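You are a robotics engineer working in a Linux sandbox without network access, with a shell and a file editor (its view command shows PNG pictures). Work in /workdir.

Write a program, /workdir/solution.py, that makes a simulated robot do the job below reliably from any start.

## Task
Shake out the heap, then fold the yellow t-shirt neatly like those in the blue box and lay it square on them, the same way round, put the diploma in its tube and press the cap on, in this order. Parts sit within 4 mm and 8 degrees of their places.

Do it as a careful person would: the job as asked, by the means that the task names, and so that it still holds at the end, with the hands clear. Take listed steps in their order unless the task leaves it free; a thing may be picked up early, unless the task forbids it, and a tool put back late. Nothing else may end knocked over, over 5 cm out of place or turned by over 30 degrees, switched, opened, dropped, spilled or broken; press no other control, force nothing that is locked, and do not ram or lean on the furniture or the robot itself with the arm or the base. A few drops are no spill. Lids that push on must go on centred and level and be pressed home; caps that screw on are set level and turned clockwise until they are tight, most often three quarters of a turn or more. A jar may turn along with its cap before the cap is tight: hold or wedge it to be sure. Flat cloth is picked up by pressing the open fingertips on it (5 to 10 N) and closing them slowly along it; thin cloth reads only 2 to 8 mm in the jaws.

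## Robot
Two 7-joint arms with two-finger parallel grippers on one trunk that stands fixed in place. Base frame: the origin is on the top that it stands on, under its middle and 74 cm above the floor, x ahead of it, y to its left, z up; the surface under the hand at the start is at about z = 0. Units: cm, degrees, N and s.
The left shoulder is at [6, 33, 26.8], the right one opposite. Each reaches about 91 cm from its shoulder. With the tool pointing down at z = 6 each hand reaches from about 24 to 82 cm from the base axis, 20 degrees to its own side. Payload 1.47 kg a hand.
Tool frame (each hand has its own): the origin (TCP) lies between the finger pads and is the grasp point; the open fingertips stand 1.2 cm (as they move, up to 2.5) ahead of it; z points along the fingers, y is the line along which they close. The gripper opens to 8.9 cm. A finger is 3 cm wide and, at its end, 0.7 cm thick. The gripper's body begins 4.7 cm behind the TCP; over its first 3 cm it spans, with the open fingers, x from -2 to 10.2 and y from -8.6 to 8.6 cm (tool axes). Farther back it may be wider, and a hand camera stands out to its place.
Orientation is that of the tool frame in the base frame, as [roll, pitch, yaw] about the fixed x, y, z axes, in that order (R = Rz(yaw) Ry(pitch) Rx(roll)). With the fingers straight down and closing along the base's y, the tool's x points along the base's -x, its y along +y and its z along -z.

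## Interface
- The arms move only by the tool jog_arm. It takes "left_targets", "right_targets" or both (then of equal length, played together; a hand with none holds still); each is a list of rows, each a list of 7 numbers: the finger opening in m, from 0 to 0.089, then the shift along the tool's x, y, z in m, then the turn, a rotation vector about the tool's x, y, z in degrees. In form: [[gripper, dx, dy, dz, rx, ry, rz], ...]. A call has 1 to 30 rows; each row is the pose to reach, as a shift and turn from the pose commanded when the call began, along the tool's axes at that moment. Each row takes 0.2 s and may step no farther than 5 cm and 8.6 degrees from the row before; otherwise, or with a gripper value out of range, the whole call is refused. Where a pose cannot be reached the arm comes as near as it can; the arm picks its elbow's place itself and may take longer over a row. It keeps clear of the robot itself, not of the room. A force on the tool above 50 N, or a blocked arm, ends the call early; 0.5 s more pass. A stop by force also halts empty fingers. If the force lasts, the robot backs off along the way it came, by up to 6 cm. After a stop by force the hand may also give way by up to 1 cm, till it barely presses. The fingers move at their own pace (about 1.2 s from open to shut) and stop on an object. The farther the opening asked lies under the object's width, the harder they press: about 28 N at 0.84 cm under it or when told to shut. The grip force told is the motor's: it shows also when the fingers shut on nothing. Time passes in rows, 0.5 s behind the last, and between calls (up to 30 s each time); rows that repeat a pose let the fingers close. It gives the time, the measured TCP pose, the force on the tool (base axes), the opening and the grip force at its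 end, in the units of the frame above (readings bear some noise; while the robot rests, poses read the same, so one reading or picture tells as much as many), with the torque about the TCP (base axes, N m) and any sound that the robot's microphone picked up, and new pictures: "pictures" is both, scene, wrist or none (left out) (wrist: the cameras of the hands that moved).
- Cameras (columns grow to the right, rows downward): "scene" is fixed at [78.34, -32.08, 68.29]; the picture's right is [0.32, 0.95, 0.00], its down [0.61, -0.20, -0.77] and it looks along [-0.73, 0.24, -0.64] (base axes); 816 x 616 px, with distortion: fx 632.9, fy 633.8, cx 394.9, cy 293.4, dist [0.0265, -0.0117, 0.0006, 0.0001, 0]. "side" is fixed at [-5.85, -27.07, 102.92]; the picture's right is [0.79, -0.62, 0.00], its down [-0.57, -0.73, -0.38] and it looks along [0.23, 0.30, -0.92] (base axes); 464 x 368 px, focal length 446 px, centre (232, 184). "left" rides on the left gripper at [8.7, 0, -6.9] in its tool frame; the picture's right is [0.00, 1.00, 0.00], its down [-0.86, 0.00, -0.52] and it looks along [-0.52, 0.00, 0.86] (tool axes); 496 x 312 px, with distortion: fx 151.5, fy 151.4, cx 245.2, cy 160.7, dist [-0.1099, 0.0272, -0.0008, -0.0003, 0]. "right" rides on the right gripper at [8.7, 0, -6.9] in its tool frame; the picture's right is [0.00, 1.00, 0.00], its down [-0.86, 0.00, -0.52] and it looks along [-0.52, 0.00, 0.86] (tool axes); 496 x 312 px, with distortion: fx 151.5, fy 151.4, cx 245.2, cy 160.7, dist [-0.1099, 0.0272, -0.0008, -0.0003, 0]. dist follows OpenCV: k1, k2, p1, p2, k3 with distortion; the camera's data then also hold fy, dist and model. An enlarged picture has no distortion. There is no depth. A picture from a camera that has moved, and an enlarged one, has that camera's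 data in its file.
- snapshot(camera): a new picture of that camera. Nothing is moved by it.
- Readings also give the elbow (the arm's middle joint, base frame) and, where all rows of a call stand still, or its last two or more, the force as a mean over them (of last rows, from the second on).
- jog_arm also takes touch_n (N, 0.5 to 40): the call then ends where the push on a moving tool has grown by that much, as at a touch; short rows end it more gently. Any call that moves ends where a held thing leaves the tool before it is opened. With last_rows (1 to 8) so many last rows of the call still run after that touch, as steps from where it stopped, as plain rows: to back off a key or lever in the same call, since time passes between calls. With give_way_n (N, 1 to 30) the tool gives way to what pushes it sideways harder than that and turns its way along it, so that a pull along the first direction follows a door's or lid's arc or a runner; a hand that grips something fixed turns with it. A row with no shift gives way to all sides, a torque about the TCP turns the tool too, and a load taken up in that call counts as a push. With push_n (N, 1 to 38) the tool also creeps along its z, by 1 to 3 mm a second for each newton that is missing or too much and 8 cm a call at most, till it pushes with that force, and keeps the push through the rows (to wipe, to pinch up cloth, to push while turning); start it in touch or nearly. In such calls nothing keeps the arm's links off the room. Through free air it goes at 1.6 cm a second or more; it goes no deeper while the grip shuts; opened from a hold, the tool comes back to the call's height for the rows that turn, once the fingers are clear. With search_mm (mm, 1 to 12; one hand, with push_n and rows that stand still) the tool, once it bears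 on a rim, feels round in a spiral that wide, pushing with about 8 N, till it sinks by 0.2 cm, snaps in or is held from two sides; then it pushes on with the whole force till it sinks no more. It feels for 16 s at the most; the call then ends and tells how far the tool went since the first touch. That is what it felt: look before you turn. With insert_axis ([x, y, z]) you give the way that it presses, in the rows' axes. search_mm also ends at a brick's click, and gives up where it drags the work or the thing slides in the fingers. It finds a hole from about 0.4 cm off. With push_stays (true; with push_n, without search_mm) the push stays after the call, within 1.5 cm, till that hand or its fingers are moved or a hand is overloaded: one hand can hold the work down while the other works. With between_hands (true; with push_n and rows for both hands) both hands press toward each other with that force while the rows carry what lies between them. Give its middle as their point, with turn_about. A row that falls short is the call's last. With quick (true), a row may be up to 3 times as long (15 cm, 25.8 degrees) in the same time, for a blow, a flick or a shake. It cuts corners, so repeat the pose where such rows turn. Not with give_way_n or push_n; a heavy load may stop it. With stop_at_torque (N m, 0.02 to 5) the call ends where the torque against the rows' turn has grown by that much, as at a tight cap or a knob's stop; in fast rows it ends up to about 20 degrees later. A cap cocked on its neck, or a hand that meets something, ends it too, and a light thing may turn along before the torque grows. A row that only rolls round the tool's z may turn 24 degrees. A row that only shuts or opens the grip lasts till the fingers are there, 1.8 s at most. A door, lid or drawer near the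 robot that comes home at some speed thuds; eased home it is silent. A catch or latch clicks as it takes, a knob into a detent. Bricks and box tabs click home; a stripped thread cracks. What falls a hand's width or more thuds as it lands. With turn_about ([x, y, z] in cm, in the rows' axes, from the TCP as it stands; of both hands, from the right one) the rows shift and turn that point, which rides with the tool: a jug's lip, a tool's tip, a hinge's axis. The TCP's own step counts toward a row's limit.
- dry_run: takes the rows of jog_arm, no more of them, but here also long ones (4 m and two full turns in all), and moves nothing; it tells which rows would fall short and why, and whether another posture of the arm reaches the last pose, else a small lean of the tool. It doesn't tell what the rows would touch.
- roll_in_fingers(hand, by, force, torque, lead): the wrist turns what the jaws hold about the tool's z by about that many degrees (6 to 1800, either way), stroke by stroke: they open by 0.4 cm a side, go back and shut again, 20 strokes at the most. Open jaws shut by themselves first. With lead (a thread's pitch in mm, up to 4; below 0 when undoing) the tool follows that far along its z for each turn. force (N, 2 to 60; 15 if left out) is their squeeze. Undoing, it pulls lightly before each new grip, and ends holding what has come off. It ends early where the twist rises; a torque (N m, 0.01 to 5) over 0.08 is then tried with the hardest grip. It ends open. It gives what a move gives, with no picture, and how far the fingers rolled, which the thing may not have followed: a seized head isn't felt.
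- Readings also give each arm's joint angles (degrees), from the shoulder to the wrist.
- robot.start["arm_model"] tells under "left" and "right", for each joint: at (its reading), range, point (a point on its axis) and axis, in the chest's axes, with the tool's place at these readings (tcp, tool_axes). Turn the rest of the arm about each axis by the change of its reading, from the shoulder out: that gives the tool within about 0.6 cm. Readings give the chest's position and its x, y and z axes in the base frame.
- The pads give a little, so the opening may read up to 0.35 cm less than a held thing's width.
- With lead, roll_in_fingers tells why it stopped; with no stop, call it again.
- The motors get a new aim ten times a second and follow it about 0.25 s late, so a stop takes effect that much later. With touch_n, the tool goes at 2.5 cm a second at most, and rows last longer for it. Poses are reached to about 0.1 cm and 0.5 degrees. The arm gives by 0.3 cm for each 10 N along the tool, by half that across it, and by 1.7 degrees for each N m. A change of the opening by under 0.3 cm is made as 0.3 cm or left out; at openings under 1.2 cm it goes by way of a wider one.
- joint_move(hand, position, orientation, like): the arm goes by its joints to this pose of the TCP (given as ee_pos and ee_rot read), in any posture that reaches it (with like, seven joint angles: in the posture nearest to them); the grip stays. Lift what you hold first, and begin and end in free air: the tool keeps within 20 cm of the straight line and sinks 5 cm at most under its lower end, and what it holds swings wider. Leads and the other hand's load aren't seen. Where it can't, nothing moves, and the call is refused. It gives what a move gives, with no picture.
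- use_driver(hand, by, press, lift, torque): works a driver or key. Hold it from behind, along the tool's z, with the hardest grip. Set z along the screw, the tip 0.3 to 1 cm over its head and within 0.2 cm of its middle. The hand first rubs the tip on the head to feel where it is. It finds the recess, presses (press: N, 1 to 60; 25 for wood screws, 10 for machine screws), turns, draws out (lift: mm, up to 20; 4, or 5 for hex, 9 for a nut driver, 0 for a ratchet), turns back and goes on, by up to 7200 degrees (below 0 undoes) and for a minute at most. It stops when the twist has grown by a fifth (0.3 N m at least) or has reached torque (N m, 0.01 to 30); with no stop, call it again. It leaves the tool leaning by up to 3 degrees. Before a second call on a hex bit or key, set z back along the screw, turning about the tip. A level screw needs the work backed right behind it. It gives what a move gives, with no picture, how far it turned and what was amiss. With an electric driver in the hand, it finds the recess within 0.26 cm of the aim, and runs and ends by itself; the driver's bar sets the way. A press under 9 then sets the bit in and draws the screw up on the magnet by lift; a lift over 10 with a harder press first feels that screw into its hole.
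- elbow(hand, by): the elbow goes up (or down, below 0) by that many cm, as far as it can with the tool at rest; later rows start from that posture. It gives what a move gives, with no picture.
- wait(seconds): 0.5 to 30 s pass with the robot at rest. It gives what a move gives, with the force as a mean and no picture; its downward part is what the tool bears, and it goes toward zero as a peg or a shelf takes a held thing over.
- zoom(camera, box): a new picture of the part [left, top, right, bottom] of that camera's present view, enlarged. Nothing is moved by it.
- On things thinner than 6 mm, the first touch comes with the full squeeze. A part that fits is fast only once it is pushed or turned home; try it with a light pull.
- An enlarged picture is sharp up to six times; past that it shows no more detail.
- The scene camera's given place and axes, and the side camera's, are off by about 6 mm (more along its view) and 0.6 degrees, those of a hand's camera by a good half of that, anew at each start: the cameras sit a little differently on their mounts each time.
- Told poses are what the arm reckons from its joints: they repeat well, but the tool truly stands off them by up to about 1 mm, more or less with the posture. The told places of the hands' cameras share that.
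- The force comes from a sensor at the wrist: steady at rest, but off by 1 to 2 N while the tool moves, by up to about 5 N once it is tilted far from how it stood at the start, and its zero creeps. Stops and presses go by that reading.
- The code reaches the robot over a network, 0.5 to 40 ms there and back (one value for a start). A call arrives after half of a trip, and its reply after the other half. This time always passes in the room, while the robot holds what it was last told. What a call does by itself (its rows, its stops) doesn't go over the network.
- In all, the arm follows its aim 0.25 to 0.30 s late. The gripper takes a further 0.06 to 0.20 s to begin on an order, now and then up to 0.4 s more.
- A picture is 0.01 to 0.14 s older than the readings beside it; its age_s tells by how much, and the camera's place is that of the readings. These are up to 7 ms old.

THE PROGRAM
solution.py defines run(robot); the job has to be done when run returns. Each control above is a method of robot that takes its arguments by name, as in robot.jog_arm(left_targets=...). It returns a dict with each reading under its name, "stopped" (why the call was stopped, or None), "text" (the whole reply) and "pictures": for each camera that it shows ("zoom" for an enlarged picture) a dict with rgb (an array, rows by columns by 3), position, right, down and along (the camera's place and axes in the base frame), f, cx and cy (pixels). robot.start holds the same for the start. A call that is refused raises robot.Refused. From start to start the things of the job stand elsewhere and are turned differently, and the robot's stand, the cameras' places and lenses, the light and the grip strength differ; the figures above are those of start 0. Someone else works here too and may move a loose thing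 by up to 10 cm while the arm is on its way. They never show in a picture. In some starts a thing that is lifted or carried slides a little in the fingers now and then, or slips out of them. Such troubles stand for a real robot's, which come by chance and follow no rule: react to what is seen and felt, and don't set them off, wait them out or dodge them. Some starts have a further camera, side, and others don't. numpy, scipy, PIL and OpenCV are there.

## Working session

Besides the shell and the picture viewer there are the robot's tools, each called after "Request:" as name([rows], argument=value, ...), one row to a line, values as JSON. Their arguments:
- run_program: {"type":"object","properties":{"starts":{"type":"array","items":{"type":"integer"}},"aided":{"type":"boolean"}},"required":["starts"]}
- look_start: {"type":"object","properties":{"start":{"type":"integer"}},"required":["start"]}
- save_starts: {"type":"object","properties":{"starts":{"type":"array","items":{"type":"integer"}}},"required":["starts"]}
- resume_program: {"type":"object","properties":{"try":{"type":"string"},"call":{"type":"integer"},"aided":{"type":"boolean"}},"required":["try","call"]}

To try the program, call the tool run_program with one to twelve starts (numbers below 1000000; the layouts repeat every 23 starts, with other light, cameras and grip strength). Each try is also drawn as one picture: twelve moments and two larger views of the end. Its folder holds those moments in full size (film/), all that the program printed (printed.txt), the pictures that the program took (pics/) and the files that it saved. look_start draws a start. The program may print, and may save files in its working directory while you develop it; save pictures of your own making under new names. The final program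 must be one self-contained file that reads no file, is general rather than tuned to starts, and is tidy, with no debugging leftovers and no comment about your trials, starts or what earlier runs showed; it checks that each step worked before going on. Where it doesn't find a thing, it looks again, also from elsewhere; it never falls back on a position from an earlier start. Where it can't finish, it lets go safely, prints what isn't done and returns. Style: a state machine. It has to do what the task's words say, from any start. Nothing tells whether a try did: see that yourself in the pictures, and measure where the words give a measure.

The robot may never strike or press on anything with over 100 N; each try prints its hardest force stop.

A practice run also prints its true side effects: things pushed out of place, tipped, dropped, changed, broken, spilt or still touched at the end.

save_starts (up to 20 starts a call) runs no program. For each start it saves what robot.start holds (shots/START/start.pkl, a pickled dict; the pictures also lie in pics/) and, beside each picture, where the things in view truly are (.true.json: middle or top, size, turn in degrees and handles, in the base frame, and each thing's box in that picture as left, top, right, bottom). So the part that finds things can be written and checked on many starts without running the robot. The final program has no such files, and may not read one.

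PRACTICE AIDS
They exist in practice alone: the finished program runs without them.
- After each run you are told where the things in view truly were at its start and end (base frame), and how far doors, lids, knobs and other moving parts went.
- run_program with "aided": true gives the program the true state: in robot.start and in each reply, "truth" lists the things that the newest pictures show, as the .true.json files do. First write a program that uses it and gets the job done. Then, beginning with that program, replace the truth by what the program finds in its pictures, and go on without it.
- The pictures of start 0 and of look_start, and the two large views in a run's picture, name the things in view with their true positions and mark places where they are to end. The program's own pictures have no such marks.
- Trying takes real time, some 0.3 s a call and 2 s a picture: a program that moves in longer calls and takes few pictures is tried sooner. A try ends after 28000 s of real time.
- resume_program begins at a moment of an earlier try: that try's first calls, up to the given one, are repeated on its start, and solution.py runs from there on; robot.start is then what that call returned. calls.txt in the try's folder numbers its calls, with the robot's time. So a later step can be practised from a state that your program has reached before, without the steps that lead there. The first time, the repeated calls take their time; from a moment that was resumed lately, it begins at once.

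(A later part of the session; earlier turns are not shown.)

```bash
cd /workdir && sed -n 420,590p src/d_job.py; cat src/dev.py src/dev2.py; cut -c1-200 src/ids.py
```

```text
    def stack(self):
        """Lifts the strip by its waist, which halves it, carries it to the box and lays it on the pile."""
        strip, (width, length) = self.shirt.box(self.spine.angle)
        pile, bite, drag = self.pile, 7.0, 1.5
        waist = Frame(strip(0, length / 2 - WAIST_FOLD), strip.angle)
        half, hang, end = width / 2 - V("inset"), WAIST_FOLD - bite / 2, (bite - WAIST_FOLD) / 2 - 0.6
        grips = {h: Grip(waist(s * half, 0, 0.5), waist.angle, bite, tilt=s * tilt * waist.across, play=12)
                 for h, s, tilt in zip(HANDS, (1, -1), (V("lean"), V("rlean")))}
        first, last = waist.angle - 90, pile.angle - 90
        path = [(waist(0, 1, 11), first, V("lean")), (waist(0, 2, hang + 5), first, 30),
                (GATE + [12, 4, -4], 0, 45), (GATE + [-6, -1, -4], 0, 60), (GATE + [-18, 0, -4], last / 2, 65)]
        path += [(pile(0, end + back, PILE_TOP + z), last, tilt) for back, z, tilt in [
            (hang + drag, hang + 3, 57), (hang + drag, hang, 54), (hang / 2 + 0.7 * drag, hang / 2 + 0.8, 50), (4, 4.8, 47), (0, 1.3, 44)]]
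        legs, before = [], first
        for i, (middle, direction, outward) in enumerate(path):
            leg = pair(middle, direction, half, opening=0, spin=direction - before, play=25, give=20,
                       tilt=-15 * heading(direction), drift=4 * (0 < i < 5))
            leg["left"].tilt = outward * heading(azimuth(GATE + [8, -1, 0] - leg["left"].tip) if i > 3 else direction)
            leg["left"].poise = 8 if 1 < i < 6 else 0.8
            leg["left"].spin += 15 * (i > 7)
            leg["left"].tip = leg["left"].tip - 1.1 * UP * (0 < i < 8)
            legs.append(leg)
            before = direction
        for leg, tilt in zip(legs[-3:], (15, 30, 40)):
            leg["right"].tilt = leg["right"].tilt - tilt * pile.up
        legs += self.slide_off(legs[-1], {"left": pile.angle - 140, "right": pile.angle + 180}, 3.0, 3.0)
        self.look(LOOKOUT, 27, (90, 60), 15)
        way = self.pinch([grips], lambda _: legs, FOLDED_LAYERS)
        self.spy()  # DEV
        for part in (way[:2], way[2:6]):
            self.hands.move(*part, pace=2.5)
            self.spy()  # DEV
            self.check_hold()
        self.lay(way[6:], 1.5)
        return self.check_stack

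    def check_stack(self):
        """Compares the outline of the pile, with the shirt on it, with the one from before."""
        top = self.see_pile(self.pile.origin, PILE_TOP + 1.4)
        frame, size = top.box(self.pile.angle)
        overhang = np.abs(self.pile.local(top.edge)).max(1) - self.pile_size / 2
        print("   RESULT", np.round([*self.pile.local(frame.origin), wrap(frame.angle - self.pile.angle), *size, *overhang, frame.local(top.collar(frame.angle))[0], *frame.local(top.star)], 1).tolist())  # DEV
        self.spy()  # DEV
        if overhang.max() < 3.5 and abs(frame.angle - self.pile.angle) < 8 and frame.local(top.star)[1] < 0:
            self.undone.remove("shirt")
        return self.check_tube

    def check_tube(self):
        """Measures where the tube stands and looks whether the diploma is in it."""
        tube = self.locate(TUBE)
        ends = [find_round(chart, DIPLOMA) for chart in self.close_ups]
        if not any(end is not None and norm(end - tube) < 1.6 for end in ends):
            return self.insert_diploma
        self.found[DIPLOMA] = at(self.found[DIPLOMA], SOCKET_TOP)
        self.mind_things()
        self.undone.remove("diploma")
        return self.put_cap_on

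    def insert_diploma(self):
        """Lifts the diploma by its top end and lowers it into the tube, feeling for the mouth."""
        tube, diploma = self.found[TUBE], self.locate(DIPLOMA)
        below = DIPLOMA.top - BOARD_TOP - 2.4
        self.take(DIPLOMA, diploma - 2.4 * UP, tube + (below + 2.5) * UP)
        axes = self.hands.frame("right")[1]
        for off in [(0, 0), (0.5, 0), (-0.5, 0), (0, 0.4), (0, -0.4), (1, 0), (-1, 0), (1.5, 0), (-1.5, 0)]:
            mouth = tube + axes[:, :2] @ off
            self.hover(mouth + (below + 1.5) * UP)
            if not self.hover(mouth + (below - 2.5) * UP, pace=1, touch_n=3):
                break
            self.hover(mouth + (below + 2.5) * UP)
        else:
            raise Trouble("the diploma does not go into the tube")
        self.hover(tube + 0.4 * UP, pace=1, touch_n=8)
        self.check_grip(DIPLOMA)
        self.hands.grip(["right"], 4.5)
        self.hover(self.hands.tip("right") + 5 * UP)
        return self.check_tube

    def put_cap_on(self):
        """Sets the cap on the tube's neck, feeling for it if it lands on the rim, and presses it home."""
        tube, cap = self.found[TUBE], self.locate(CAP)
        self.take(CAP, at(cap, 0.4 + BOARD_TOP * self.on_board(cap)), tube + 3 * UP)
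        self.hover(tube + 1.5 * UP)
        self.hover(tube - 2 * UP, pace=0.3, touch_n=3)
        on_rim = self.hands.tip("right")[2] > TUBE.top - 0.25
        snapped = self.press(26, **{"search_mm": 8} if on_rim else {})
        print("   snapped", snapped, on_rim)  # DEV
        self.hands.grip(["right"], 6.5)
        self.hover(self.hands.tip("right") + 6 * UP)
        return self.check_cap if snapped else self.press_cap

    def press_cap(self):
        """Presses on the top of a cap that was not heard to snap on."""
        if self.cap_height() > CAP_RISE / 2:
            self.press(30)
            self.hands.grip(["right"], 2.2)
        self.hover(self.found[TUBE] + 4 * UP)
        return self.check_cap

    def check_cap(self):
        height = self.cap_height()
        self.hover(self.found[TUBE] + 12 * UP)
        if abs(height - CAP_RISE) > 0.35:
            return self.press_cap if height > CAP_RISE else self.put_cap_on
        self.undone.remove("cap")
        return None

    def let_go(self):
        """Puts back what is held, opens the fingers, lifts the hands clear and frees the arms' postures."""
        for step in (self.hands.put_back, self.hands.open_up, lambda: self.look(LOOKOUT, 27, (90, 60), 15),
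                     lambda: self.hands.limber_up(REST)):
            try:
                self.hands.rest()
                self.mind_things()
                step()
            except (Trouble, self.robot.Refused) as trouble:
                print("while letting go:", trouble)


# For each state: how often it may be entered, and the states that follow a trouble and the last allowed visit.
STATES = {
    "survey": (3, "survey", None),
    "assess": (30, "assess", "check_tube"),
    "shake_out": (10, "assess", "check_tube"),
    "draw_out": (6, "assess", "check_tube"),
    "spread": (6, "assess", "check_tube"),
    "fold_far_side": (6, "assess", "check_tube"),
    "fold_near_side": (6, "assess", "check_tube"),
    "measure_pile": (4, "assess", "check_tube"),
    "stack": (4, "assess", "check_tube"),
    "check_stack": (3, "check_stack", "check_tube"),
    "check_tube": (8, "check_tube", None),
    "insert_diploma": (5, "check_tube", None),
    "put_cap_on": (6, "check_cap", None),
    "press_cap": (4, "check_cap", None),
    "check_cap": (8, "check_cap", None),
}
UNDONE = {"shirt": "the t-shirt is not folded neatly on the pile", "diploma": "the diploma is not in its tube",
          "cap": "the cap is not pressed on"}


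def run(robot):
    job = Job(robot)
    name = "survey"
    while name:
        most, after_trouble, after_last = STATES[name]
        job.visits[name] += 1
        if job.visits[name] > most:
            name = after_last
            continue
        _keep(job, name)  # DEV
        try:
            following = getattr(job, name)()
            name = following and following.__name__
        except (Trouble, robot.Refused) as trouble:
            print(f"EXC {name}: {trouble}")
            if name in ("shake_out", "spread", "stack") and job.dangles():
                name = "draw_out"
            else:
                job.let_go()
                name = after_trouble
    for part in job.undone:
        print("Not done:", UNDONE[part])

import time,traceback
_T0=time.time()
_MODEL={'arm_model': {'left': {'at': [34.95, 1.85, 11.2, 85.61, -0.34, 92.53, -133.79], 'range': [[-175.0, 175.0], [-116.0, 118.0], [-175.0, 175.0], [-3.0, 181.0], [-175.0, 175.0], [-95.0, 178.0], [-175.0, 175.0]], 'point': [[6.0, 33.0, 0.0], [6.0, 33.0, 0.0], [6.78, 32.46, 29.29], [10.41, 28.67, 29.12], [33.92, 4.3, 38.4], [33.92, 4.3, 38.4], [39.19, -1.19, 28.71]], 'axis': [[0.0, 0.0, -1.0], [0.5728, 0.8197, 0.0], [-0.0265, 0.0185, -0.9995], [0.721, 0.6929, -0.0063], [-0.6924, 0.7201, -0.045], [0.7208, 0.6931, -0.0003], [-0.0003, 0.0008, 1.0]], 'slides': [False, False, False, False, False, False, False], 'tcp': [39.2, -1.2, 13.73], 'tool_axes': [[-1.0, -0.0015, -0.0003], [-0.0015, 1.0, -0.0008], [0.0003, -0.0008, -1.0]]}, 'right': {'at': [67.57, -58.76, -34.83, 127.6, -30.16, 103.83, -140.16], 'range': [[-175.0, 175.0], [-116.0, 118.0], [-175.0, 175.0], [-3.0, 181.0], [-175.0, 175.0], [-95.0, 178.0], [-175.0, 175.0]], 'point': [[6.0, -33.0, 0.0], [6.0, -33.0, 0.0], [-3.56, -56.16, 15.2], [0.07, -55.23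, 18.88], [26.88, -37.97, 33.6], [26.88, -37.97, 33.6], [32.72, -33.1, 23.9]], 'axis': [[0.0, 0.0, 1.0], [-0.9244, 0.3815, 0.0], [-0.3262, -0.7903, 0.5186], [-0.6458, 0.587, 0.4883], [0.746, 0.6214, 0.2396], [-0.6401, 0.7683, 0.0007], [0.0001, 0.0009, -1.0]], 'slides': [False, False, False, False, False, False, False], 'tcp': [32.72, -33.09, 8.92], 'tool_axes': [[-1.0, 0.0006, -0.0001], [0.0006, 1.0, 0.0009], [0.0001, 0.0009, -1.0]]}}, 'chest position': [-0.01, 0.08, 26.81], 'chest axes': [[1.0, 0.0001, 0.0], [-0.0001, 1.0, 0.0], [0.0, 0.0, 1.0]]}
def _note(s,hands):
    l=s.last
    def one(h):
        p=s.pose(h)
        return f"{h[0]}:{np.round(p[:3],1).tolist()} {np.round(p[3:6]).astype(int).tolist()} F{l[h+'_force']} w{l[h+'_width']:.2f}".replace(', ',',')+(f' MISS{norm(hands[h][:3]-p[:3]):.1f}' if isinstance(hands,dict) and not l['stopped'] and norm(hands[h][:3]-p[:3])>.7 else '')
    f=[x.name for x in traceback.extract_stack()[:-1] if x.name not in('play','move','go','grip','repose','follow','hover','<genexpr>')][-1]
    print(f"[{l['clock']:.1f}|{time.time()-_T0:.0f}] {f}",*[one(h) for h in hands],getattr(s,'info',''),(l['stopped'] or '').replace('the force on the tool changed by as much as was asked','touch').split(';')[0][:120],l.get('extra',''),'Q',*[str(np.round(l[h+'_joint angles']).astype(int).tolist()).replace(' ','') for h in hands]);s.info=''
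Hands.note=_note
_init=Hands.__init__
def _init2(s,robot):
    if 'arm_model' not in robot.start:
        print('resumed',list(robot.start));st=dict(_MODEL);st.update(robot.start if 'left_ee_pos' in robot.start else robot.wait(seconds=.5));robot.start=st
    _init(s,robot)
    for h in HANDS:
        if s.last[h+'_grasp_force']>3 or s.opening[h]<1.2: s.opening[h]=0.0
Hands.__init__=_init2
def truth(robot,cam):
    r=robot.snapshot(camera=cam)
    for t in r.get('truth',[]):
        if t['name']=='yellow t-shirt': print('   truth',{k:v for k,v in t.items() if k not in('name','box')})
    return r
def why(arm,q,w,things):
    b=arm.balls(q[None],w)[0];m=b[4:];r=RADII[4:];o=np.maximum(KEEP_OUT[:,0]-m[:,None],m[:,None]-KEEP_OUT[:,1])
    k=np.linalg.norm(np.maximum(o,0),axis=-1)-r[:,None]
    d={'post':gaps(m,r,POST[:,:3],POST[:,3]),'things':gaps(m,r,things[:,:3],things[:,3]) if len(things) else 9,'keep%d'%k.min(0).argmin():k.min(),'table':(m[:-2,2]-r[:-2]).min()+1.5,'self':gaps(b[WRIST],RADII[WRIST],b[ROOT],RADII[ROOT]),'lim':arm.spare(q[None])[0]/6}
    return ','.join(f'{n}={v:.1f}' for n,v in d.items() if v<2)
_P1=[(23,45.5,20),(21.5,41,20),(15,36,20),(1,23,15)]
_P2=[(22,45,20),(20,40,20),(13,33.5,20),(-1,20.5,15)]
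VAR={'lean':[20,20,30],'rlean':[5,5,15,15],'inset':[2.0,2.5],'high':[46],'redraw':[0],'path':[_P1,_P2,_P2,_P1],'second':[(13,.8),(13.5,-.3),(13.5,-.3)],
'slip':[0,0,0,0,0,('shake_out','left',2),('shake_out','right',2),('spread','left',3),('spread','right',1),('fold_near_side','right',0),('stack','left',1),('stack','right',0)]}
ORDER=[0,1,2,3,4,5,6,7,8,9,10,12]
_K=[0]
def V(n): return VAR[n][_K[0]%len(VAR[n])]
_N=[0]
def _show(s):
    g=s.shirt;c=g.chart;k=1.5;o=np.ascontiguousarray(cv2.resize(np.clip(c.rgb*170,0,255).astype(np.uint8)*c.seen[...,None],None,fx=k,fy=k))
    px=lambda P:np.round(c.index(P)[...,::-1]*k).astype(np.int32)
    f,L=g.spine(s.site.angle)
    if f:
        for a in(-SIDE_FOLD,0,SIDE_FOLD): cv2.polylines(o,[px(f(np.array([a,a]),np.array([0,-L])))],False,(0,0,255),1)
        print('   SHOW',np.round([*s.site.local(f.origin),f.angle,L,*f.local(g.star)],1).tolist(),*['%.1f/%.1f'%tuple(g.sides(f,-d)) for d in(7,14,21,28,L-5)])
    o=np.ascontiguousarray(o[::-1,::-1,::-1]);_N[0]+=1
    m=int(7*c.scale*k);cv2.imwrite(f'dbg_{_N[0]:02d}.png',o[m:-m,m:-m])
Job.show=_show
def _spy(s):
    s.robot.snapshot(camera='scene');s.robot.snapshot(camera='right')
Job.spy=_spy
_S={'state':None,'n':None,'done':False}
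def _keep(job,name): print('STATE',name);_S.update(state=name,n=None)
_pinch=Job.pinch
def pinch(s,*a,**k):
    r=_pinch(s,*a,**k);_S['n']=0;return r
Job.pinch=pinch
_play=Hands.play
def play(s,tracks,**o):
    try: r=_play(s,tracks,**o)
    except Trouble: s.robot.snapshot(camera='scene');raise
    v=V('slip')
    if v and not _S['done'] and _S['state']==v[0] and _S['n'] is not None and any(map(len,tracks.values())):
        if _S['n']==v[2]:
            _S['done']=True;s.grip([v[1]],4.0);s.grip([v[1]],0,after=1);raise Trouble('FORCED slip')
        _S['n']+=1
    return r
Hands.play=play
_run=run
def run(robot):
    k=which(robot);_K[0]=ORDER.index(k) if k in ORDER else 0
    print('VAR',k,{n:(V(n) if n!='path' else V(n)[0]) for n in VAR})
    snap=robot.snapshot
    def snapshot(camera):
        r=snap(camera=camera)
        for t in r.get('truth',[]):
            if t['name']=='yellow t-shirt' and camera=='right': print('   truth',*[str(t[n]).replace(' ','') for n in('lies_open','top_z','own_corners','neck','corners')])
        return r
    robot.snapshot=snapshot
    try: _run(robot)
    except Exception as e:
        print('EXC',repr(e),[(x.name,x.lineno) for x in traceback.extract_tb(e.__traceback__)][2:]);_print(repr(e)[:150])
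IDS={(78.3, -32.1): 0, (79.7, -27.4): 1, (128.7, -49.6): 2, (-55.2, -55.2): 3, (92.0, 44.0): 4, (72.3, 17.7): 5, (80.8, -35.8): 6, (75.9, 27.2): 7, (96.3, 46.3): 8, (91.3, -15.3): 9, (-47.8, -64.4): 1
def which(robot): return None if 'scene' not in robot.start.get('pictures',{}) else IDS.get(tuple(np.round(robot.start['pictures']['scene']['position'][:2],1).tolist()))

_log=open('log.txt','w')
_print=print
def print(*a,**k): _print(*a,file=_log,flush=True)
```

```bash
cd /workdir && cat src/a_motion.py
```

```text
import collections
import itertools
from dataclasses import dataclass, replace

import cv2
import numpy as np
from scipy import ndimage
from scipy.spatial.transform import Rotation

HANDS = ("left", "right")
OPEN = 8.9
FINGERTIP = 2.4
UP = np.array([0.0, 0.0, 1.0])
CAMERA_IN_TOOL = np.array([8.7, 0.0, -6.9])


class Trouble(Exception):
    """A step did not go as planned."""


# ---------------------------------------------------------------- geometry

def heading(degrees):
    a = np.radians(degrees)
    return np.array([np.cos(a), np.sin(a), 0.0])


def azimuth(v):
    return float(np.degrees(np.arctan2(v[1], v[0])))


def wrap(degrees):
    return (degrees + 180.0) % 360.0 - 180.0


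def at(p, z):
    return np.array([p[0], p[1], z], float)


def norm(v):
    return float(np.linalg.norm(v))


def turn(axis, degrees):
    return Rotation.from_rotvec(np.radians(degrees) * np.asarray(axis, float)).as_matrix()


def lean(toward, degrees):
    """The rotation that tips an upright hand's body toward a compass direction."""
    return turn(heading(toward + 90.0), degrees)


def upright(camera_side):
    """Fingers straight down, with the hand's camera toward a compass direction."""
    return turn(UP, camera_side) @ np.diag([1.0, -1.0, -1.0])


def frames(poses):
    """TCP places and tool axes of poses (fingertip x, y, z, camera side, lean x, lean y, opening)."""
    tilt = Rotation.from_rotvec(np.c_[-poses[:, 5], poses[:, 4], np.zeros(len(poses))], degrees=True)
    R = (tilt * Rotation.from_rotvec(np.outer(poses[:, 3], UP), degrees=True)).as_matrix() * [1, -1, -1]
    return poses[:, :3] - FINGERTIP * R[:, :, 2], R


def other(hand):
    return HANDS[hand == "left"]


# ---------------------------------------------------------------- arm model

# Balls that cover the right arm standing straight up: joint, place from the shoulder, radius.
ARM_BALLS = np.array([
    (0, 0, 0, 0, 5.5), (0, 0, 0, -8, 5), (0, 0, 0, -15, 5), (0, 0, 0, -22, 5.3),
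    (1, 0, 8, 0, 5.5), (1, 0, 8, 7, 5), (1, 0, 5, 13, 5), (1, 0, 0, 16, 5),
    (2, 0, -1, 22, 5), (2, 5.2, -7, 29.3, 5.2), (3, 5.2, 0.5, 29.3, 5.4),
    (3, 0, 0, 35, 5), (3, -2.5, 0, 41, 4.6), (3, -2.5, 0, 46, 4.6), (4, -2.5, -1, 51, 4.6),
    (4, -2.5, -6, 57, 4), (4, -2.5, -6, 63.5, 4.2), (5, -2.5, 0, 63.5, 4.2),
    (5, -10.1, 0, 63, 4.8), (5, -10.1, 0, 68, 4.2), (5, -10.1, 0, 73, 4.2)])
# Balls that cover the hand, in tool axes: place, radius, and how each follows the opening.
HAND_BALLS = np.array([
    (0, 2.3, -6.3, 3.6, 0), (0, -2.3, -6.3, 3.6, 0), (0, 1.9, -11, 4.1, 0), (0, -1.9, -11, 4.1, 0),
    (0, 0, -16.5, 5.3, 0), (9.2, 0, -7.8, 2.4, 0), (5.5, 0, -10, 1.8, 0), (-3.6, 0, -10, 2.9, 0),
    (0, 3.8, -4.7, 2.0, 0.33), (0, -3.8, -4.7, 2.0, -0.33), (0, 0.8, -1.5, 1.7, 0.5), (0, -0.8, -1.5, 1.7, -0.5)])
RADII = np.r_[ARM_BALLS[:, 4], HAND_BALLS[:, 3]]
ROOT, WRIST = slice(0, 8), slice(15, None)
# The robot's own camera post.
POST = np.array([(0, 0, 3, 4.8), (3.5, 0, 10.5, 3.2), (-2, 0, 10.5, 3.5), (-7, 0, 11, 4), (-12, 0, 78, 9)]
                + [(2.5 - 0.26 * z, 0, z, 2.6) for z in range(15, 70, 4)], float)
# The arms keep out of these boxes (low corner, high corner) beyond the table's left edge.
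KEEP_OUT = np.array([[(-99, 43, -99), (23, 99, 32)], [(-99, 45, -99), (-7.5, 99, 60)],
                     [(-99, 50, -99), (23, 99, 42)]], float)


def jacobian(tcp, points, axes):
    return np.concatenate([np.cross(axes, tcp[:, None] - points) / 30, axes], 2)


class Arm:
    """Kinematics of one arm; every method works on a batch of postures (radians)."""

    def __init__(self, start, hand):
        model = start["arm_model"][hand]
        origin, axes = np.array(start["chest position"]), np.array(start["chest axes"])
        self.limits = np.radians(model["range"])
        self.points = np.array(model["point"]) @ axes + origin
        self.axes = np.array(model["axis"]) @ axes
        self.axes /= np.linalg.norm(self.axes, axis=1, keepdims=True)
        self.tcp = np.array(model["tcp"]) @ axes + origin
        self.tool = (np.array(model["tool_axes"]) @ axes).T
        self.tcp, self.tool, self.points, self.axes = (v[0] for v in self.forward(-np.radians([model["at"]]))[:4])
        self.base = self.points[0]
        self.mirror = np.sign(self.axes[0, 2])

    def forward(self, q):
        """Tool place and axes, joint points and axes, and each link's turn and shift."""
        K = np.cross(np.eye(3), self.axes[:, None])
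        steps = np.eye(3) + np.sin(q)[..., None, None] * K + (1 - np.cos(q))[..., None, None] * (K @ K)
        R, t = np.eye(3)[None], np.zeros((len(q), 3))
        points, turns, shifts = [], [], []
        for i in range(7):
            points.append(R @ self.points[i] + t)
            R = R @ steps[:, i]
            t = points[-1] - R @ self.points[i]
            turns.append(R)
            shifts.append(t)
        turns = np.stack(turns, 1)
        axes = np.einsum("njab,jb->nja", turns, self.axes)
        return R @ self.tcp + t, R @ self.tool, np.stack(points, 1), axes, turns, np.stack(shifts, 1)

    def follow(self, q, p, R, rounds=2):
        """The postures that jogging from q to the poses ends in, and by how much they miss (cm)."""
        for i in range(rounds + 1):
            tcp, tool, points, axes = self.forward(q)[:4]
            error = np.c_[(p - tcp) / 30, Rotation.from_matrix(R @ tool.transpose(0, 2, 1)).as_rotvec()]
            if i == rounds:
                return q, 30 * np.linalg.norm(error, axis=1)
            J = jacobian(tcp, points, axes)
            dq = (J @ np.linalg.solve(J.transpose(0, 2, 1) @ J + 3e-4 * np.eye(6), error[..., None]))[..., 0]
            dq *= 0.4 / np.maximum(0.4, np.abs(dq).max(1, keepdims=True))
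            q = np.clip(q + dq, self.limits[:, 0] + 0.05, self.limits[:, 1] - 0.05)

    def plain(self, p, R):
        """Postures with the elbow up for the poses, and by how much they miss (cm)."""
        wrist = p - 25 * R[:, :, 2] - self.base
        bearing = np.arctan2(wrist[:, 1], wrist[:, 0])
        side = R[:, :, 0] + R[:, :, 2] * R[:, 2:, 0] / (1.001 - R[:, 2:, 2])
        q = np.tile(np.radians([0.0, 0, 0, 110, 0, 70, 0]), (len(p), 1))
        q[:, 0] = self.mirror * bearing
        q[:, 6] = self.mirror * np.radians(wrap(np.degrees(bearing - np.arctan2(side[:, 1], side[:, 0]))))
        return self.follow(q, p, R, rounds=9)

    def elbow_up(self, q):
        """The postures after their elbows have gone up with the tool at rest, and how far they rose."""
        p, R, before = self.forward(q)[:3]
        for _ in range(8):
            tcp, _, points, axes = self.forward(q)[:4]
            free = np.linalg.svd(jacobian(tcp, points, axes))[0][:, :, -1]
            slope = (np.cross(axes[:, :3], points[:, 3:4] - points[:, :3])[..., 2] * free[:, :3]).sum(1, keepdims=True)
            if np.abs(slope).max() < 2:
                break
            q = self.follow(q + np.sign(slope) * np.clip(0.12 * (np.abs(slope) - 1.5), 0, 0.22) * free, p, R, 1)[0]
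        return q, points[:, 3, 2] - before[:, 3, 2]

    def sweep(self, q, first, last, steps, things):
        """Jogs between poses: the end postures and, for each step, the arm's balls and its margins (cm)."""
        balls, margins = [], []
        stride = np.linalg.norm((last - first) * [4, 4, 4, 0.4, 1.7, 1.7, 0], axis=1) / steps + 3
        for share in np.arange(1, steps + 1) / steps:
            before, (q, miss) = q, self.follow(q, *frames(first + share * (last - first)))
            swing = np.degrees(np.abs(q - before)[:, :4].max(1)) / stride
            balls.append(self.balls(q, last[0, 6]).astype(np.float32))
            margins.append(np.c_[clearance(balls[-1], things), 3.3 - 3 * miss, 4.5 - 2 * swing, self.spare(q) / 6])
        return q, np.stack(balls, 1), np.stack(margins, 1)

    def spare(self, q):
        """How many degrees the postures stay from the joints' limits and from a stretched elbow."""
        margins = np.degrees(np.abs(q[..., None] - self.limits)).min(2)
        margins[:, 3] = np.minimum(np.degrees(q[:, 3]) - 35, margins[:, 3] + 7)
        return margins.min(1)

    def balls(self, q, opening):
        tcp, tool, _, _, turns, shifts = self.forward(q)
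        joint = ARM_BALLS[:, 0].astype(int)
        rest = self.base + ARM_BALLS[:, 1:4] * [1, self.mirror, 1]
        hand = HAND_BALLS[:, :3] + np.outer(HAND_BALLS[:, 4], [0, opening, 0])
        return np.concatenate([np.einsum("njab,jb->nja", turns[:, joint], rest) + shifts[:, joint],
                               np.einsum("nab,jb->nja", tool, hand) + tcp[:, None]], 1)


def gaps(a, ra, b, rb):
    """The least gap between two sets of balls, for each member of the batch."""
    square = (a * a).sum(-1)[..., None] + (b * b).sum(-1)[..., None, :] - 2 * a @ np.swapaxes(b, -1, -2)
    return (np.sqrt(np.maximum(square, 0)) - ra[:, None] - rb).min((-1, -2))


def clearance(balls, things):
    """How far an arm stays from the post, the given things, the keep-out boxes, the table and itself."""
    moving, radii = balls[..., 4:, :], RADII[4:]
    fixed = np.r_[POST, things]
    outside = np.maximum(KEEP_OUT[:, 0] - moving[..., None, :], moving[..., None, :] - KEEP_OUT[:, 1])
    return np.c_[gaps(moving, radii, fixed[:, :3], fixed[:, 3]),
                 (np.linalg.norm(np.maximum(outside, 0), axis=-1).min(-1) - radii).min(-1),
                 (moving[..., :-2, 2] - radii[:-2]).min(-1) + 1.5,
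                 gaps(balls[..., WRIST, :], RADII[WRIST], balls[..., ROOT, :], RADII[ROOT])]
```

```bash
cd /workdir && cat src/b_hands.py
```

```text
# ---------------------------------------------------------------- moving the hands

@dataclass
class Goal:
    """Where the lowest point of the fingertips is to go, and how freely the hand may stand there."""
    tip: np.ndarray
    opening: float = None
    sides: tuple = ()       # compass directions that the hand's camera side may take
    spin: float = 0.0       # without sides: the turn since the goal before
    play: float = 0.0       # how far the hand may be turned off that
    tilt: tuple = (0, 0)    # the wished lean of the hand's body
    give: float = 36.0      # how far the lean may differ from that
    level: float = 0.0      # how much it matters that both fingertips are equally high
    poise: float = 0.8      # how much it matters that the elbow is up
    drift: float = 0.0      # how far the hands of this leg may shift together
    steady: bool = False    # the hand keeps the turn and lean that it has

    def poses(self, turns, opening):
        """The poses for camera sides and leans, and how much the fingertips' slant counts against each."""
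        poses = np.c_[np.tile(self.tip, (len(turns), 1)), turns, np.full(len(turns), opening)]
        R = frames(poses)[1]
        poses[:, 2] += np.abs(R[:, 2, :2]) @ [1.5, opening / 2 + 0.6]
        return poses, 10 * self.level * R[:, 2, 1]


@dataclass
class Waypoint:
    pose: np.ndarray
    side: float
    elbow_first: bool = False


@dataclass
class Branch:
    """One hand's way so far in a search."""
    q: np.ndarray
    way: list
    cost: float = 0.0
    room: float = 99.0
    balls: np.ndarray = None


DEBUG_PLAN = __import__('os').environ.get('DP')  # DEV
# The gap between the right arm's foot and the camera post, by which that hand gets behind the robot.
GATE = np.array([4.0, -14.0, 33.0])
# Where both arms have the most room.
MIDDLE = np.array([27.0, 0.0, 28.0])
LEANS = np.array([(0, 0)] + [r * heading(a)[:2] for r in (0.45, 1.0) for a in range(0, 360, 45)])


def pair(middle, direction, half, **freedom):
    """A leg for both hands, the left one in a direction from their middle."""
    return {h: Goal(middle + s * half * heading(direction), **freedom) for h, s in zip(HANDS, (1, -1))}


def row_count(changes, shift, angle):
    """How many rows some changes of pose take, at so many cm and degrees a row."""
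    return 1 + int(max(max((norm(d[:3]) + 0.045 * norm(d[4:6])) / shift, (abs(d[3]) + norm(d[4:6])) / angle) for d in changes))


def crowding(room):
    return 2 * np.maximum(0, 3 - room) ** 2 + 60 * np.maximum(0, 1 - room)


class Hands:
    """Plans and plays the motions of both hands and keeps the newest readings."""

    def __init__(self, robot):
        self.robot = robot
        self.last = robot.start
        self.arms = {hand: Arm(robot.start, hand) for hand in HANDS}
        self.opening = {hand: min(OPEN, self.width(hand)) for hand in HANDS}
        self.side = dict.fromkeys(HANDS, 0.0)
        self.things = np.zeros((0, 4))
        self.trail = []

    def width(self, hand):
        return self.last[hand + "_width"]

    def joints(self, hand):
        return np.radians(self.last[hand + "_joint angles"])

    def frame(self, hand):
        return (np.array(self.last[hand + "_ee_pos"], float),
                Rotation.from_euler("xyz", self.last[hand + "_ee_rot"], degrees=True).as_matrix())

    def pose(self, hand):
        p, R = self.frame(hand)
        toward, angle = azimuth(-R[:, 2]), np.degrees(np.arctan2(norm(R[:2, 2]), -R[2, 2]))
        side = self.side[hand] + wrap(azimuth(lean(toward, -angle) @ R[:, 0]) - self.side[hand])
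        return np.r_[p + FINGERTIP * R[:, 2], side, angle * heading(toward)[:2], self.opening[hand]]

    def tip(self, hand):
        return self.pose(hand)[:3]

    def choices(self, hand, branch, goal):
        """The poses that meet a goal, with the camera side that each stands for and its cost."""
        arm, before = self.arms[hand], branch.way[-1].pose
        twist = -arm.mirror * np.degrees(branch.q[6]) - wrap(azimuth(goal.tip - arm.base) - azimuth(before[:3] - arm.base))
        sides = [before[3] + wrap(twist + side - before[3]) - twist for side in goal.sides] or [branch.way[-1].side + goal.spin]
        opening = before[6] if goal.opening is None else goal.opening
        found = []
        for side, off in itertools.product(sides, (0, -0.5, 0.5, -1, 1) if goal.play else (0,)):
            yaw = side + off * goal.play
            for share in (LEANS if goal.give else LEANS[:1]) @ turn(UP, yaw)[:2, :2].T:
                found.append((yaw, *(goal.tilt[:2] + goal.give * share), side, 3 * off ** 2 + 4 * share @ share))
        found = np.array([(*before[3:6], branch.way[-1].side, 0)] if goal.steady else found)
        poses, slant = goal.poses(found[:, :3], opening)
        return poses, found[:, 3], found[:, 4] + (((poses - before)[:, 3:6] / [130, 45, 45]) ** 2).sum(1) + slant ** 2

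    def extend(self, hand, branches, goal, steps):
        """For each branch, its best few continuations to the goal, with the elbow as it is or raised first."""
        arm = self.arms[hand]
        if goal is None:
            return [[replace(b, way=b.way + b.way[-1:], balls=arm.balls(b.q[None], b.way[-1].pose[6]))] for b in branches]
        batches = []
        for i, (branch, raised, sag) in enumerate(zip(branches, *arm.elbow_up(np.array([b.q for b in branches])))):
            poses, sides, cost = self.choices(hand, branch, goal)
            for lift, q, extra in [(False, branch.q, goal.poise * sag), (True, raised, 2.0)][:1 + (goal.poise * sag > 1.2)]:
                batches.append((poses, sides, cost + extra,
                                *(np.repeat([v], len(poses), 0) for v in (i, lift, q, branch.way[-1].pose))))
        poses, sides, cost, parent, lift, q, first = map(np.concatenate, zip(*batches))
        q, balls, margins = arm.sweep(q, first, poses, steps, self.things)
        room = margins.min((1, 2))
        cost = cost + crowding(room)
        grown = []
        for i, b in enumerate(branches):
            best = [k for side in np.unique(sides[parent == i])
                    for k in sorted(np.flatnonzero((parent == i) & (sides == side)), key=cost.__getitem__)[:14]]
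            grown.append([Branch(q[k], b.way + [Waypoint(poses[k], sides[k], lift[k])], b.cost + cost[k],
                                 min(b.room, room[k]), balls[k]) for k in best])
        return grown

    def search(self, legs, least):
        """Rough waypoints through the legs ({hand: Goal} each), or None if all leave less than the least room."""
        beam = [(0.0, 99.0, *(Branch(self.joints(h), [Waypoint(self.pose(h), self.pose(h)[3])]) for h in HANDS))]
        for leg in legs:
            far = max(max(norm(leg[h].tip - b.way[-1].pose[:3]), abs(leg[h].spin) / 5, 30 * bool(leg[h].sides))
                      for h, b in zip(HANDS, beam[0][2:]) if h in leg)
            steps, grown = int(np.clip(far / 4 + 1, 3, 12)), []
            for i, hand in enumerate(HANDS):
                distinct = {id(state[2 + i]): state[2 + i] for state in beam}
                grown.append(dict(zip(distinct, self.extend(hand, list(distinct.values()), leg.get(hand), steps))))
            kinds = {}
            for shared, room, left, right in beam:
                lefts, rights = grown[0][id(left)], grown[1][id(right)]
                a, b = (np.array([branch.balls for branch in group], np.float32) for group in (lefts, rights))
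                apart = gaps(a[:, None], RADII, b[None], RADII).min(-1)
                for (i, j), cost in np.ndenumerate(shared + crowding(apart)):
                    state = cost, min(room, apart[i, j], lefts[i].room, rights[j].room), lefts[i], rights[j]
                    if state[1] > least:
                        kinds.setdefault(tuple(round(b.way[-1].side) for b in state[2:]), []).append(state)
            beam = [state for states in kinds.values()
                    for state in sorted(states, key=self.total)[:max(1, 6 // len(kinds))]]
            beam = sorted(beam, key=self.total)[:8]
            if not beam:
                if DEBUG_PLAN: print('      dead', {h: np.round(g.tip, 1).tolist() for h, g in leg.items()})  # DEV
                return None
            if DEBUG_PLAN: print('      leg', *[(np.round(b.way[-1].pose).astype(int).tolist(), np.degrees(b.q).round().astype(int).tolist(), round(float(b.room),1), why(self.arms[h], b.q, b.way[-1].pose[6], self.things)) for h, b in zip(HANDS, beam[0][2:]) if h in leg], round(beam[0][1],1))  # DEV
        return [{h: b.way[i + 1] for h, b in zip(HANDS, beam[0][2:]) if h in leg} for i, leg in enumerate(legs)]

    def rehearse(self, legs, way, changes):
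        """Tries a batch of changes (per leg: a shift, then turn and lean of each hand): poses, shortfalls and room."""
        count = len(changes)
        q = {h: np.tile(self.joints(h), (count, 1)) for h in HANDS}
        now = {h: self.pose(h) for h in HANDS}
        balls = {h: self.arms[h].balls(q[h], now[h][6])[:, None] for h in HANDS}
        planned, poses, margins, costs = dict(now), [], [], []
        for leg, points, change in zip(legs, way, changes.reshape(count, -1, 3, 3).swapaxes(0, 1)):
            balls = {h: b[:, -1:] for h, b in balls.items()}
            steps = row_count([point.pose - planned[h] for h, point in points.items()], 4, 14) + 1
            planned.update((h, point.pose) for h, point in points.items())
            for h, point in points.items():
                goal, first = leg[h], now[h]
                freedom = np.array([goal.play, goal.give, goal.give]) + 1e-9
                turns = point.pose[3:6] + freedom * change[:, 1 + HANDS.index(h)]
                now[h], slant = goal.poses(np.broadcast_to(first[..., 3:6], turns.shape) if goal.steady else turns, point.pose[6])
                now[h][:, :3] += goal.drift * change[:, 0] * [1, 1, 0.4]
                q[h] = self.arms[h].elbow_up(q[h])[0] if point.elbow_first else q[h]
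                q[h], balls[h], margin = self.arms[h].sweep(q[h], first, now[h], steps, self.things)
                used = np.c_[change[:, 0], (now[h][:, 3:6] - [point.side, *goal.tilt[:2]]) / np.maximum(freedom, 1)]
                margins.append(margin.reshape(count, -1))
                costs += [used * (1 + 0.5 * used ** 4), 0.5 * slant[:, None]]
            margins.append(gaps(balls["left"], RADII, balls["right"], RADII))
            poses.append({h: now[h] for h in points})
        margins = np.hstack(margins)
        return poses, np.hstack([np.maximum(0, 2.8 - margins) + 2 * np.maximum(0, 1.8 - margins), *costs]), margins.min(1)

    def ease(self, legs, way):
        """Works a tight way loose within its goals' freedom: the new waypoints and their room."""
        change = np.zeros(9 * len(legs))
        unit = np.eye(len(change))
        (poses, _, room), best = self.rehearse(legs, way, change[None]), 0
        for _ in range(8):
            if room[best] > 2:
                break
            errors = self.rehearse(legs, way, np.r_[[change], change + 0.03 * unit])[1]
            slopes = (errors[1:] - errors[0]) / 0.03
            steps = [np.linalg.solve(slopes @ slopes.T + damping * unit, slopes @ errors[0]) for damping in 4.0 ** np.arange(7)]
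            poses, after, room = self.rehearse(legs, way, change - steps)
            best = np.linalg.norm(after, axis=1).argmin()
            change = change - steps[best]
            if DEBUG_PLAN: print('      ease', norm(after[best]), room[best])  # DEV
            if norm(after[best]) > 0.96 * norm(errors[0]):
                break
        return [{h: replace(point, pose=new[h][best]) for h, point in points.items()} for points, new in zip(way, poses)], room[best]

    def plan(self, routes):
        """Waypoints for the first of the routes (lists of legs) that has ample room, or else the roomiest."""
        best, room = None, 0.4
        for tried, legs in enumerate(routes):
            way = self.search(legs, room - 4)
            way, found = self.ease(legs, way) if way else (None, 0)
            if found > room:
                best, room = way, found
            if room > max(0.8, 1.7 - 0.2 * tried):
                break
        self.info = f"<{tried} {room:.1f}>"  # DEV
        if best is None:
            print("   refused", [{h[0]: np.round(g.tip).tolist() for h, g in leg.items()} for leg in legs[:4]])  # DEV
            raise Trouble("no clear way for the arms")
        return best

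    def ways_out(self, leg, inward):
        """The legs that take low hands up and a share of the way inward, and through the gate as a leg needs it."""
        tips = {h: self.tip(h) for h in HANDS}
        if tips["left"][0] < -6 and tips["left"][1] < 6:
            legs = [{"left": Goal(np.array([tips["left"][0], GATE[1] - 4, 19]), play=40, tilt=(60, 0), give=22),
                     "right": Goal(at(tips["right"] + [-3, 3, 0], 24), play=20)},
                    {"left": Goal(GATE + [6, 0, -7], play=30, tilt=(50, 0), give=22)}]
        else:
            rise = {h: Goal(at(tip + inward * (tip[0] > -6) * (MIDDLE - tip), 13), play=20, drift=3,
                            tilt=0.5 * self.pose(h)[4:6] + 8 * heading(azimuth(tip - self.arms[h].base))[:2])
                    for h, tip in tips.items() if tip[2] < 9.5}
            legs = [rise] if rise else []
        if "right" in leg and (tips["right"][0] < -6) != (leg["right"].tip[0] < -6):
            legs.append({"right": Goal(GATE, sides=(100,), play=30)})
        return legs, {**tips, **{h: goal.tip for leg in legs for h, goal in leg.items()}}

    def routes_to(self, leg, count=10):
        """Routes through free air to a leg: up and straight there at first, then by ever wider detours."""
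        start, tips = self.ways_out(leg, 0.2)
        yield [*start, leg]
        if len(leg) == 2:
            yield from ([*start, *self.circling(tips, leg, early), leg] for early in (False, True))
        dice = np.random.default_rng(0)
        for width, inward in zip(np.linspace(6, 18, count - 1), itertools.cycle((0.2, 0, 0.4))):
            (start, tips), via = self.ways_out(leg, inward), {}
            for h, goal in leg.items():
                away = heading(azimuth(tips[h] - tips[other(h)]) + dice.uniform(-80, 80))
                place = tips[h] + dice.uniform(0, 1) * (goal.tip - tips[h]) + dice.uniform(0.3, 1) * width * away
                via[h] = Goal(at(place, max(place[2], 21)), sides=goal.sides if dice.random() < 0.5 else (), play=60, drift=6)
            yield [*start, via, leg]

    @staticmethod
    def circling(tips, leg, turn_early):
        """Legs on which the hands go round each other, well apart, to above a leg's goals."""
        ends = np.array([[tips[h] for h in HANDS], [leg[h].tip for h in HANDS]])
        first, last = (wrap(azimuth(left - right) - 90) + 90 for left, right in ends)
        legs = []
        for share in np.linspace(0.15, 0.85, 2 + int(abs(last - first) / 70)):
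            middle = 0.6 * np.average(ends.mean(1), 0, [1 - share, share]) + 0.4 * MIDDLE
            legs.append(pair(at(middle, max(middle[2], 24)), first + share * (last - first), 14, play=50, drift=8))
        for hand, goal in legs[0 if turn_early else -1].items():
            goal.sides = leg[hand].sides
        return legs

    @staticmethod
    def total(state):
        return state[0] + state[2].cost + state[3].cost

    def move(self, *legs, pace=4.5, **options):
        """Goes through waypoints and checks that the hands arrive; tells whether a touch ended it."""
        for way, tolerance in ((legs, 1.2), (legs[-1:], 2.0)):
            if self.follow(way, pace, **options):
                return True
            if all(norm(self.tip(h) - point.pose[:3]) < tolerance for h, point in legs[-1].items()):
                return False
        raise Trouble("a hand fell short of its goal")

    def follow(self, legs, pace, **options):
        """Jogs through waypoints, no faster than pace (cm a row)."""
        now = {hand: self.pose(hand) for hand in HANDS if any(hand in leg for leg in legs)}
        tracks = {hand: [] for hand in now}
        for leg in legs:
            for hand in (hand for hand in leg if leg[hand].elbow_first):
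                if self.play(tracks, **options):
                    return True
                tracks = {hand: [] for hand in now}
                self.last = self.robot.elbow(hand=hand, by=30)
                self.note([hand])  # DEV
            steps = {hand: (leg[hand].pose if hand in leg else pose) - pose for hand, pose in now.items()}
            rows = row_count(steps.values(), pace, 8.3)
            for hand, step in steps.items():
                tracks[hand] += [now[hand] + step * np.r_[[row / rows] * 6, 1] for row in range(1, rows + 1)]
                now[hand] = tracks[hand][-1]
        return self.play(tracks, **options)

    def go(self, *legs, **options):
        return self.move(*self.plan([legs]), **options)

    def play(self, tracks, **options):
        """Jogs through one pose a row; tells whether an asked-for touch ended it."""
        length = max(map(len, tracks.values()), default=0)
        most = 20 if length and any(np.ptp(np.array(track)[:, 3]) > 140 for track in tracks.values()) else 30
        for first in range(0, length, most):
            targets = {}
            for hand, track in tracks.items():
                poses = np.array(track[first:first + most])
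                (p, R), (places, turns) = self.frame(hand), frames(poses)
                targets[hand + "_targets"] = np.c_[np.clip(poses[:, 6] / 100, 0, 0.089), (places - p) @ R / 100,
                                                   Rotation.from_matrix(R.T @ turns).as_rotvec(degrees=True)].tolist()
                self.side[hand], self.opening[hand] = poses[-1, [3, 6]]
            self.last = self.robot.jog_arm(**targets, pictures="none", **options)
            rows = [{h: track[i] for h, track in tracks.items()} for i in range(first, min(length, first + most))]
            behind = [sum(norm(pose[:3] - self.tip(h)) for h, pose in row.items()) for row in rows]
            self.trail += rows[:np.argmin(behind) + 1]
            self.note({h: t[first:first + most][-1] for h, t in tracks.items()})  # DEV
            if self.last["stopped"]:
                if "as was asked" in self.last["stopped"] or "search_mm" in options:
                    return True
                raise Trouble(self.last["stopped"])
        return False

    def grip(self, hands, opening, after=0):
        """Sets the fingers with the hands at rest."""
        self.play({h: [np.r_[self.pose(h)[:6], opening]] * (1 + after) for h in hands})

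    def rest(self):
        self.last = self.robot.wait(seconds=0.5)

    def holding(self):
        return [h for h in HANDS if self.width(h) > self.opening[h] + 0.1 and self.last[h + "_grasp_force"] > 5]

    def put_back(self, down_to=0.0):
        """Takes whatever is held back along the way that it came, to where it first reached a height."""
        rows = list(itertools.dropwhile(lambda row: max(pose[2] for pose in row.values()) < down_to, self.trail))
        if rows and self.holding():
            self.follow([{h: Waypoint(np.r_[pose[:6], self.opening[h]], 0) for h, pose in row.items()} for row in rows[::2][::-1]], 3)
            del self.trail[[row is rows[0] for row in self.trail].index(True):]

    def open_up(self):
        """Opens the fingers and lifts low hands straight up."""
        self.play({h: [np.r_[self.pose(h)[:6], min(OPEN, self.width(h) + 2.5)]] for h in HANDS})
        low = {h: Waypoint(self.pose(h) + np.r_[5 * UP, 0, 0, 0, 0], 0) for h in HANDS if self.tip(h)[2] < 20}
        self.follow([low] if low else [], 2)

    def limber_up(self, left_place):
        """Takes both hands by their joints to free air in front, ending with the elbows up."""
        for hand, poses in (("left", [(*left_place, -30), (40, 14, 36, -60), (42, 24, 36, 0)]),
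                            ("right", [(30, -20, 32, 30), (34, -30, 36, 90), (38, -26, 38, -60)])):
            if self.tip(hand)[2] > 20:
                any(self.repose(hand, np.r_[pose, 0, 0, OPEN]) for pose in poses)

    def settle(self, left_place):
        """Gives the arms their plain postures back, with the left hand at a place."""
        for hand, pose in zip(HANDS, (np.r_[left_place, -30, 0, 0, OPEN], self.pose("right"))):
            if np.abs(self.arms[hand].plain(*frames(pose[None]))[0] - self.joints(hand))[0, :4].max() > 0.35:
                self.repose(hand, pose)

    def repose(self, hand, pose):
        """Goes by the joints to a pose, ending with the elbow up; tells whether the arm found a way."""
        p, R = frames(pose[None])
        try:
            self.last = self.robot.joint_move(
                hand=hand, position=p[0].tolist(), like=np.degrees(self.arms[hand].plain(p, R)[0][0]).tolist(),
                orientation=Rotation.from_matrix(R[0]).as_euler("xyz", degrees=True).tolist())
        except self.robot.Refused:
            return False
        self.note([hand])  # DEV
        if self.last["stopped"]:
            raise Trouble(self.last["stopped"])
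        return True
```

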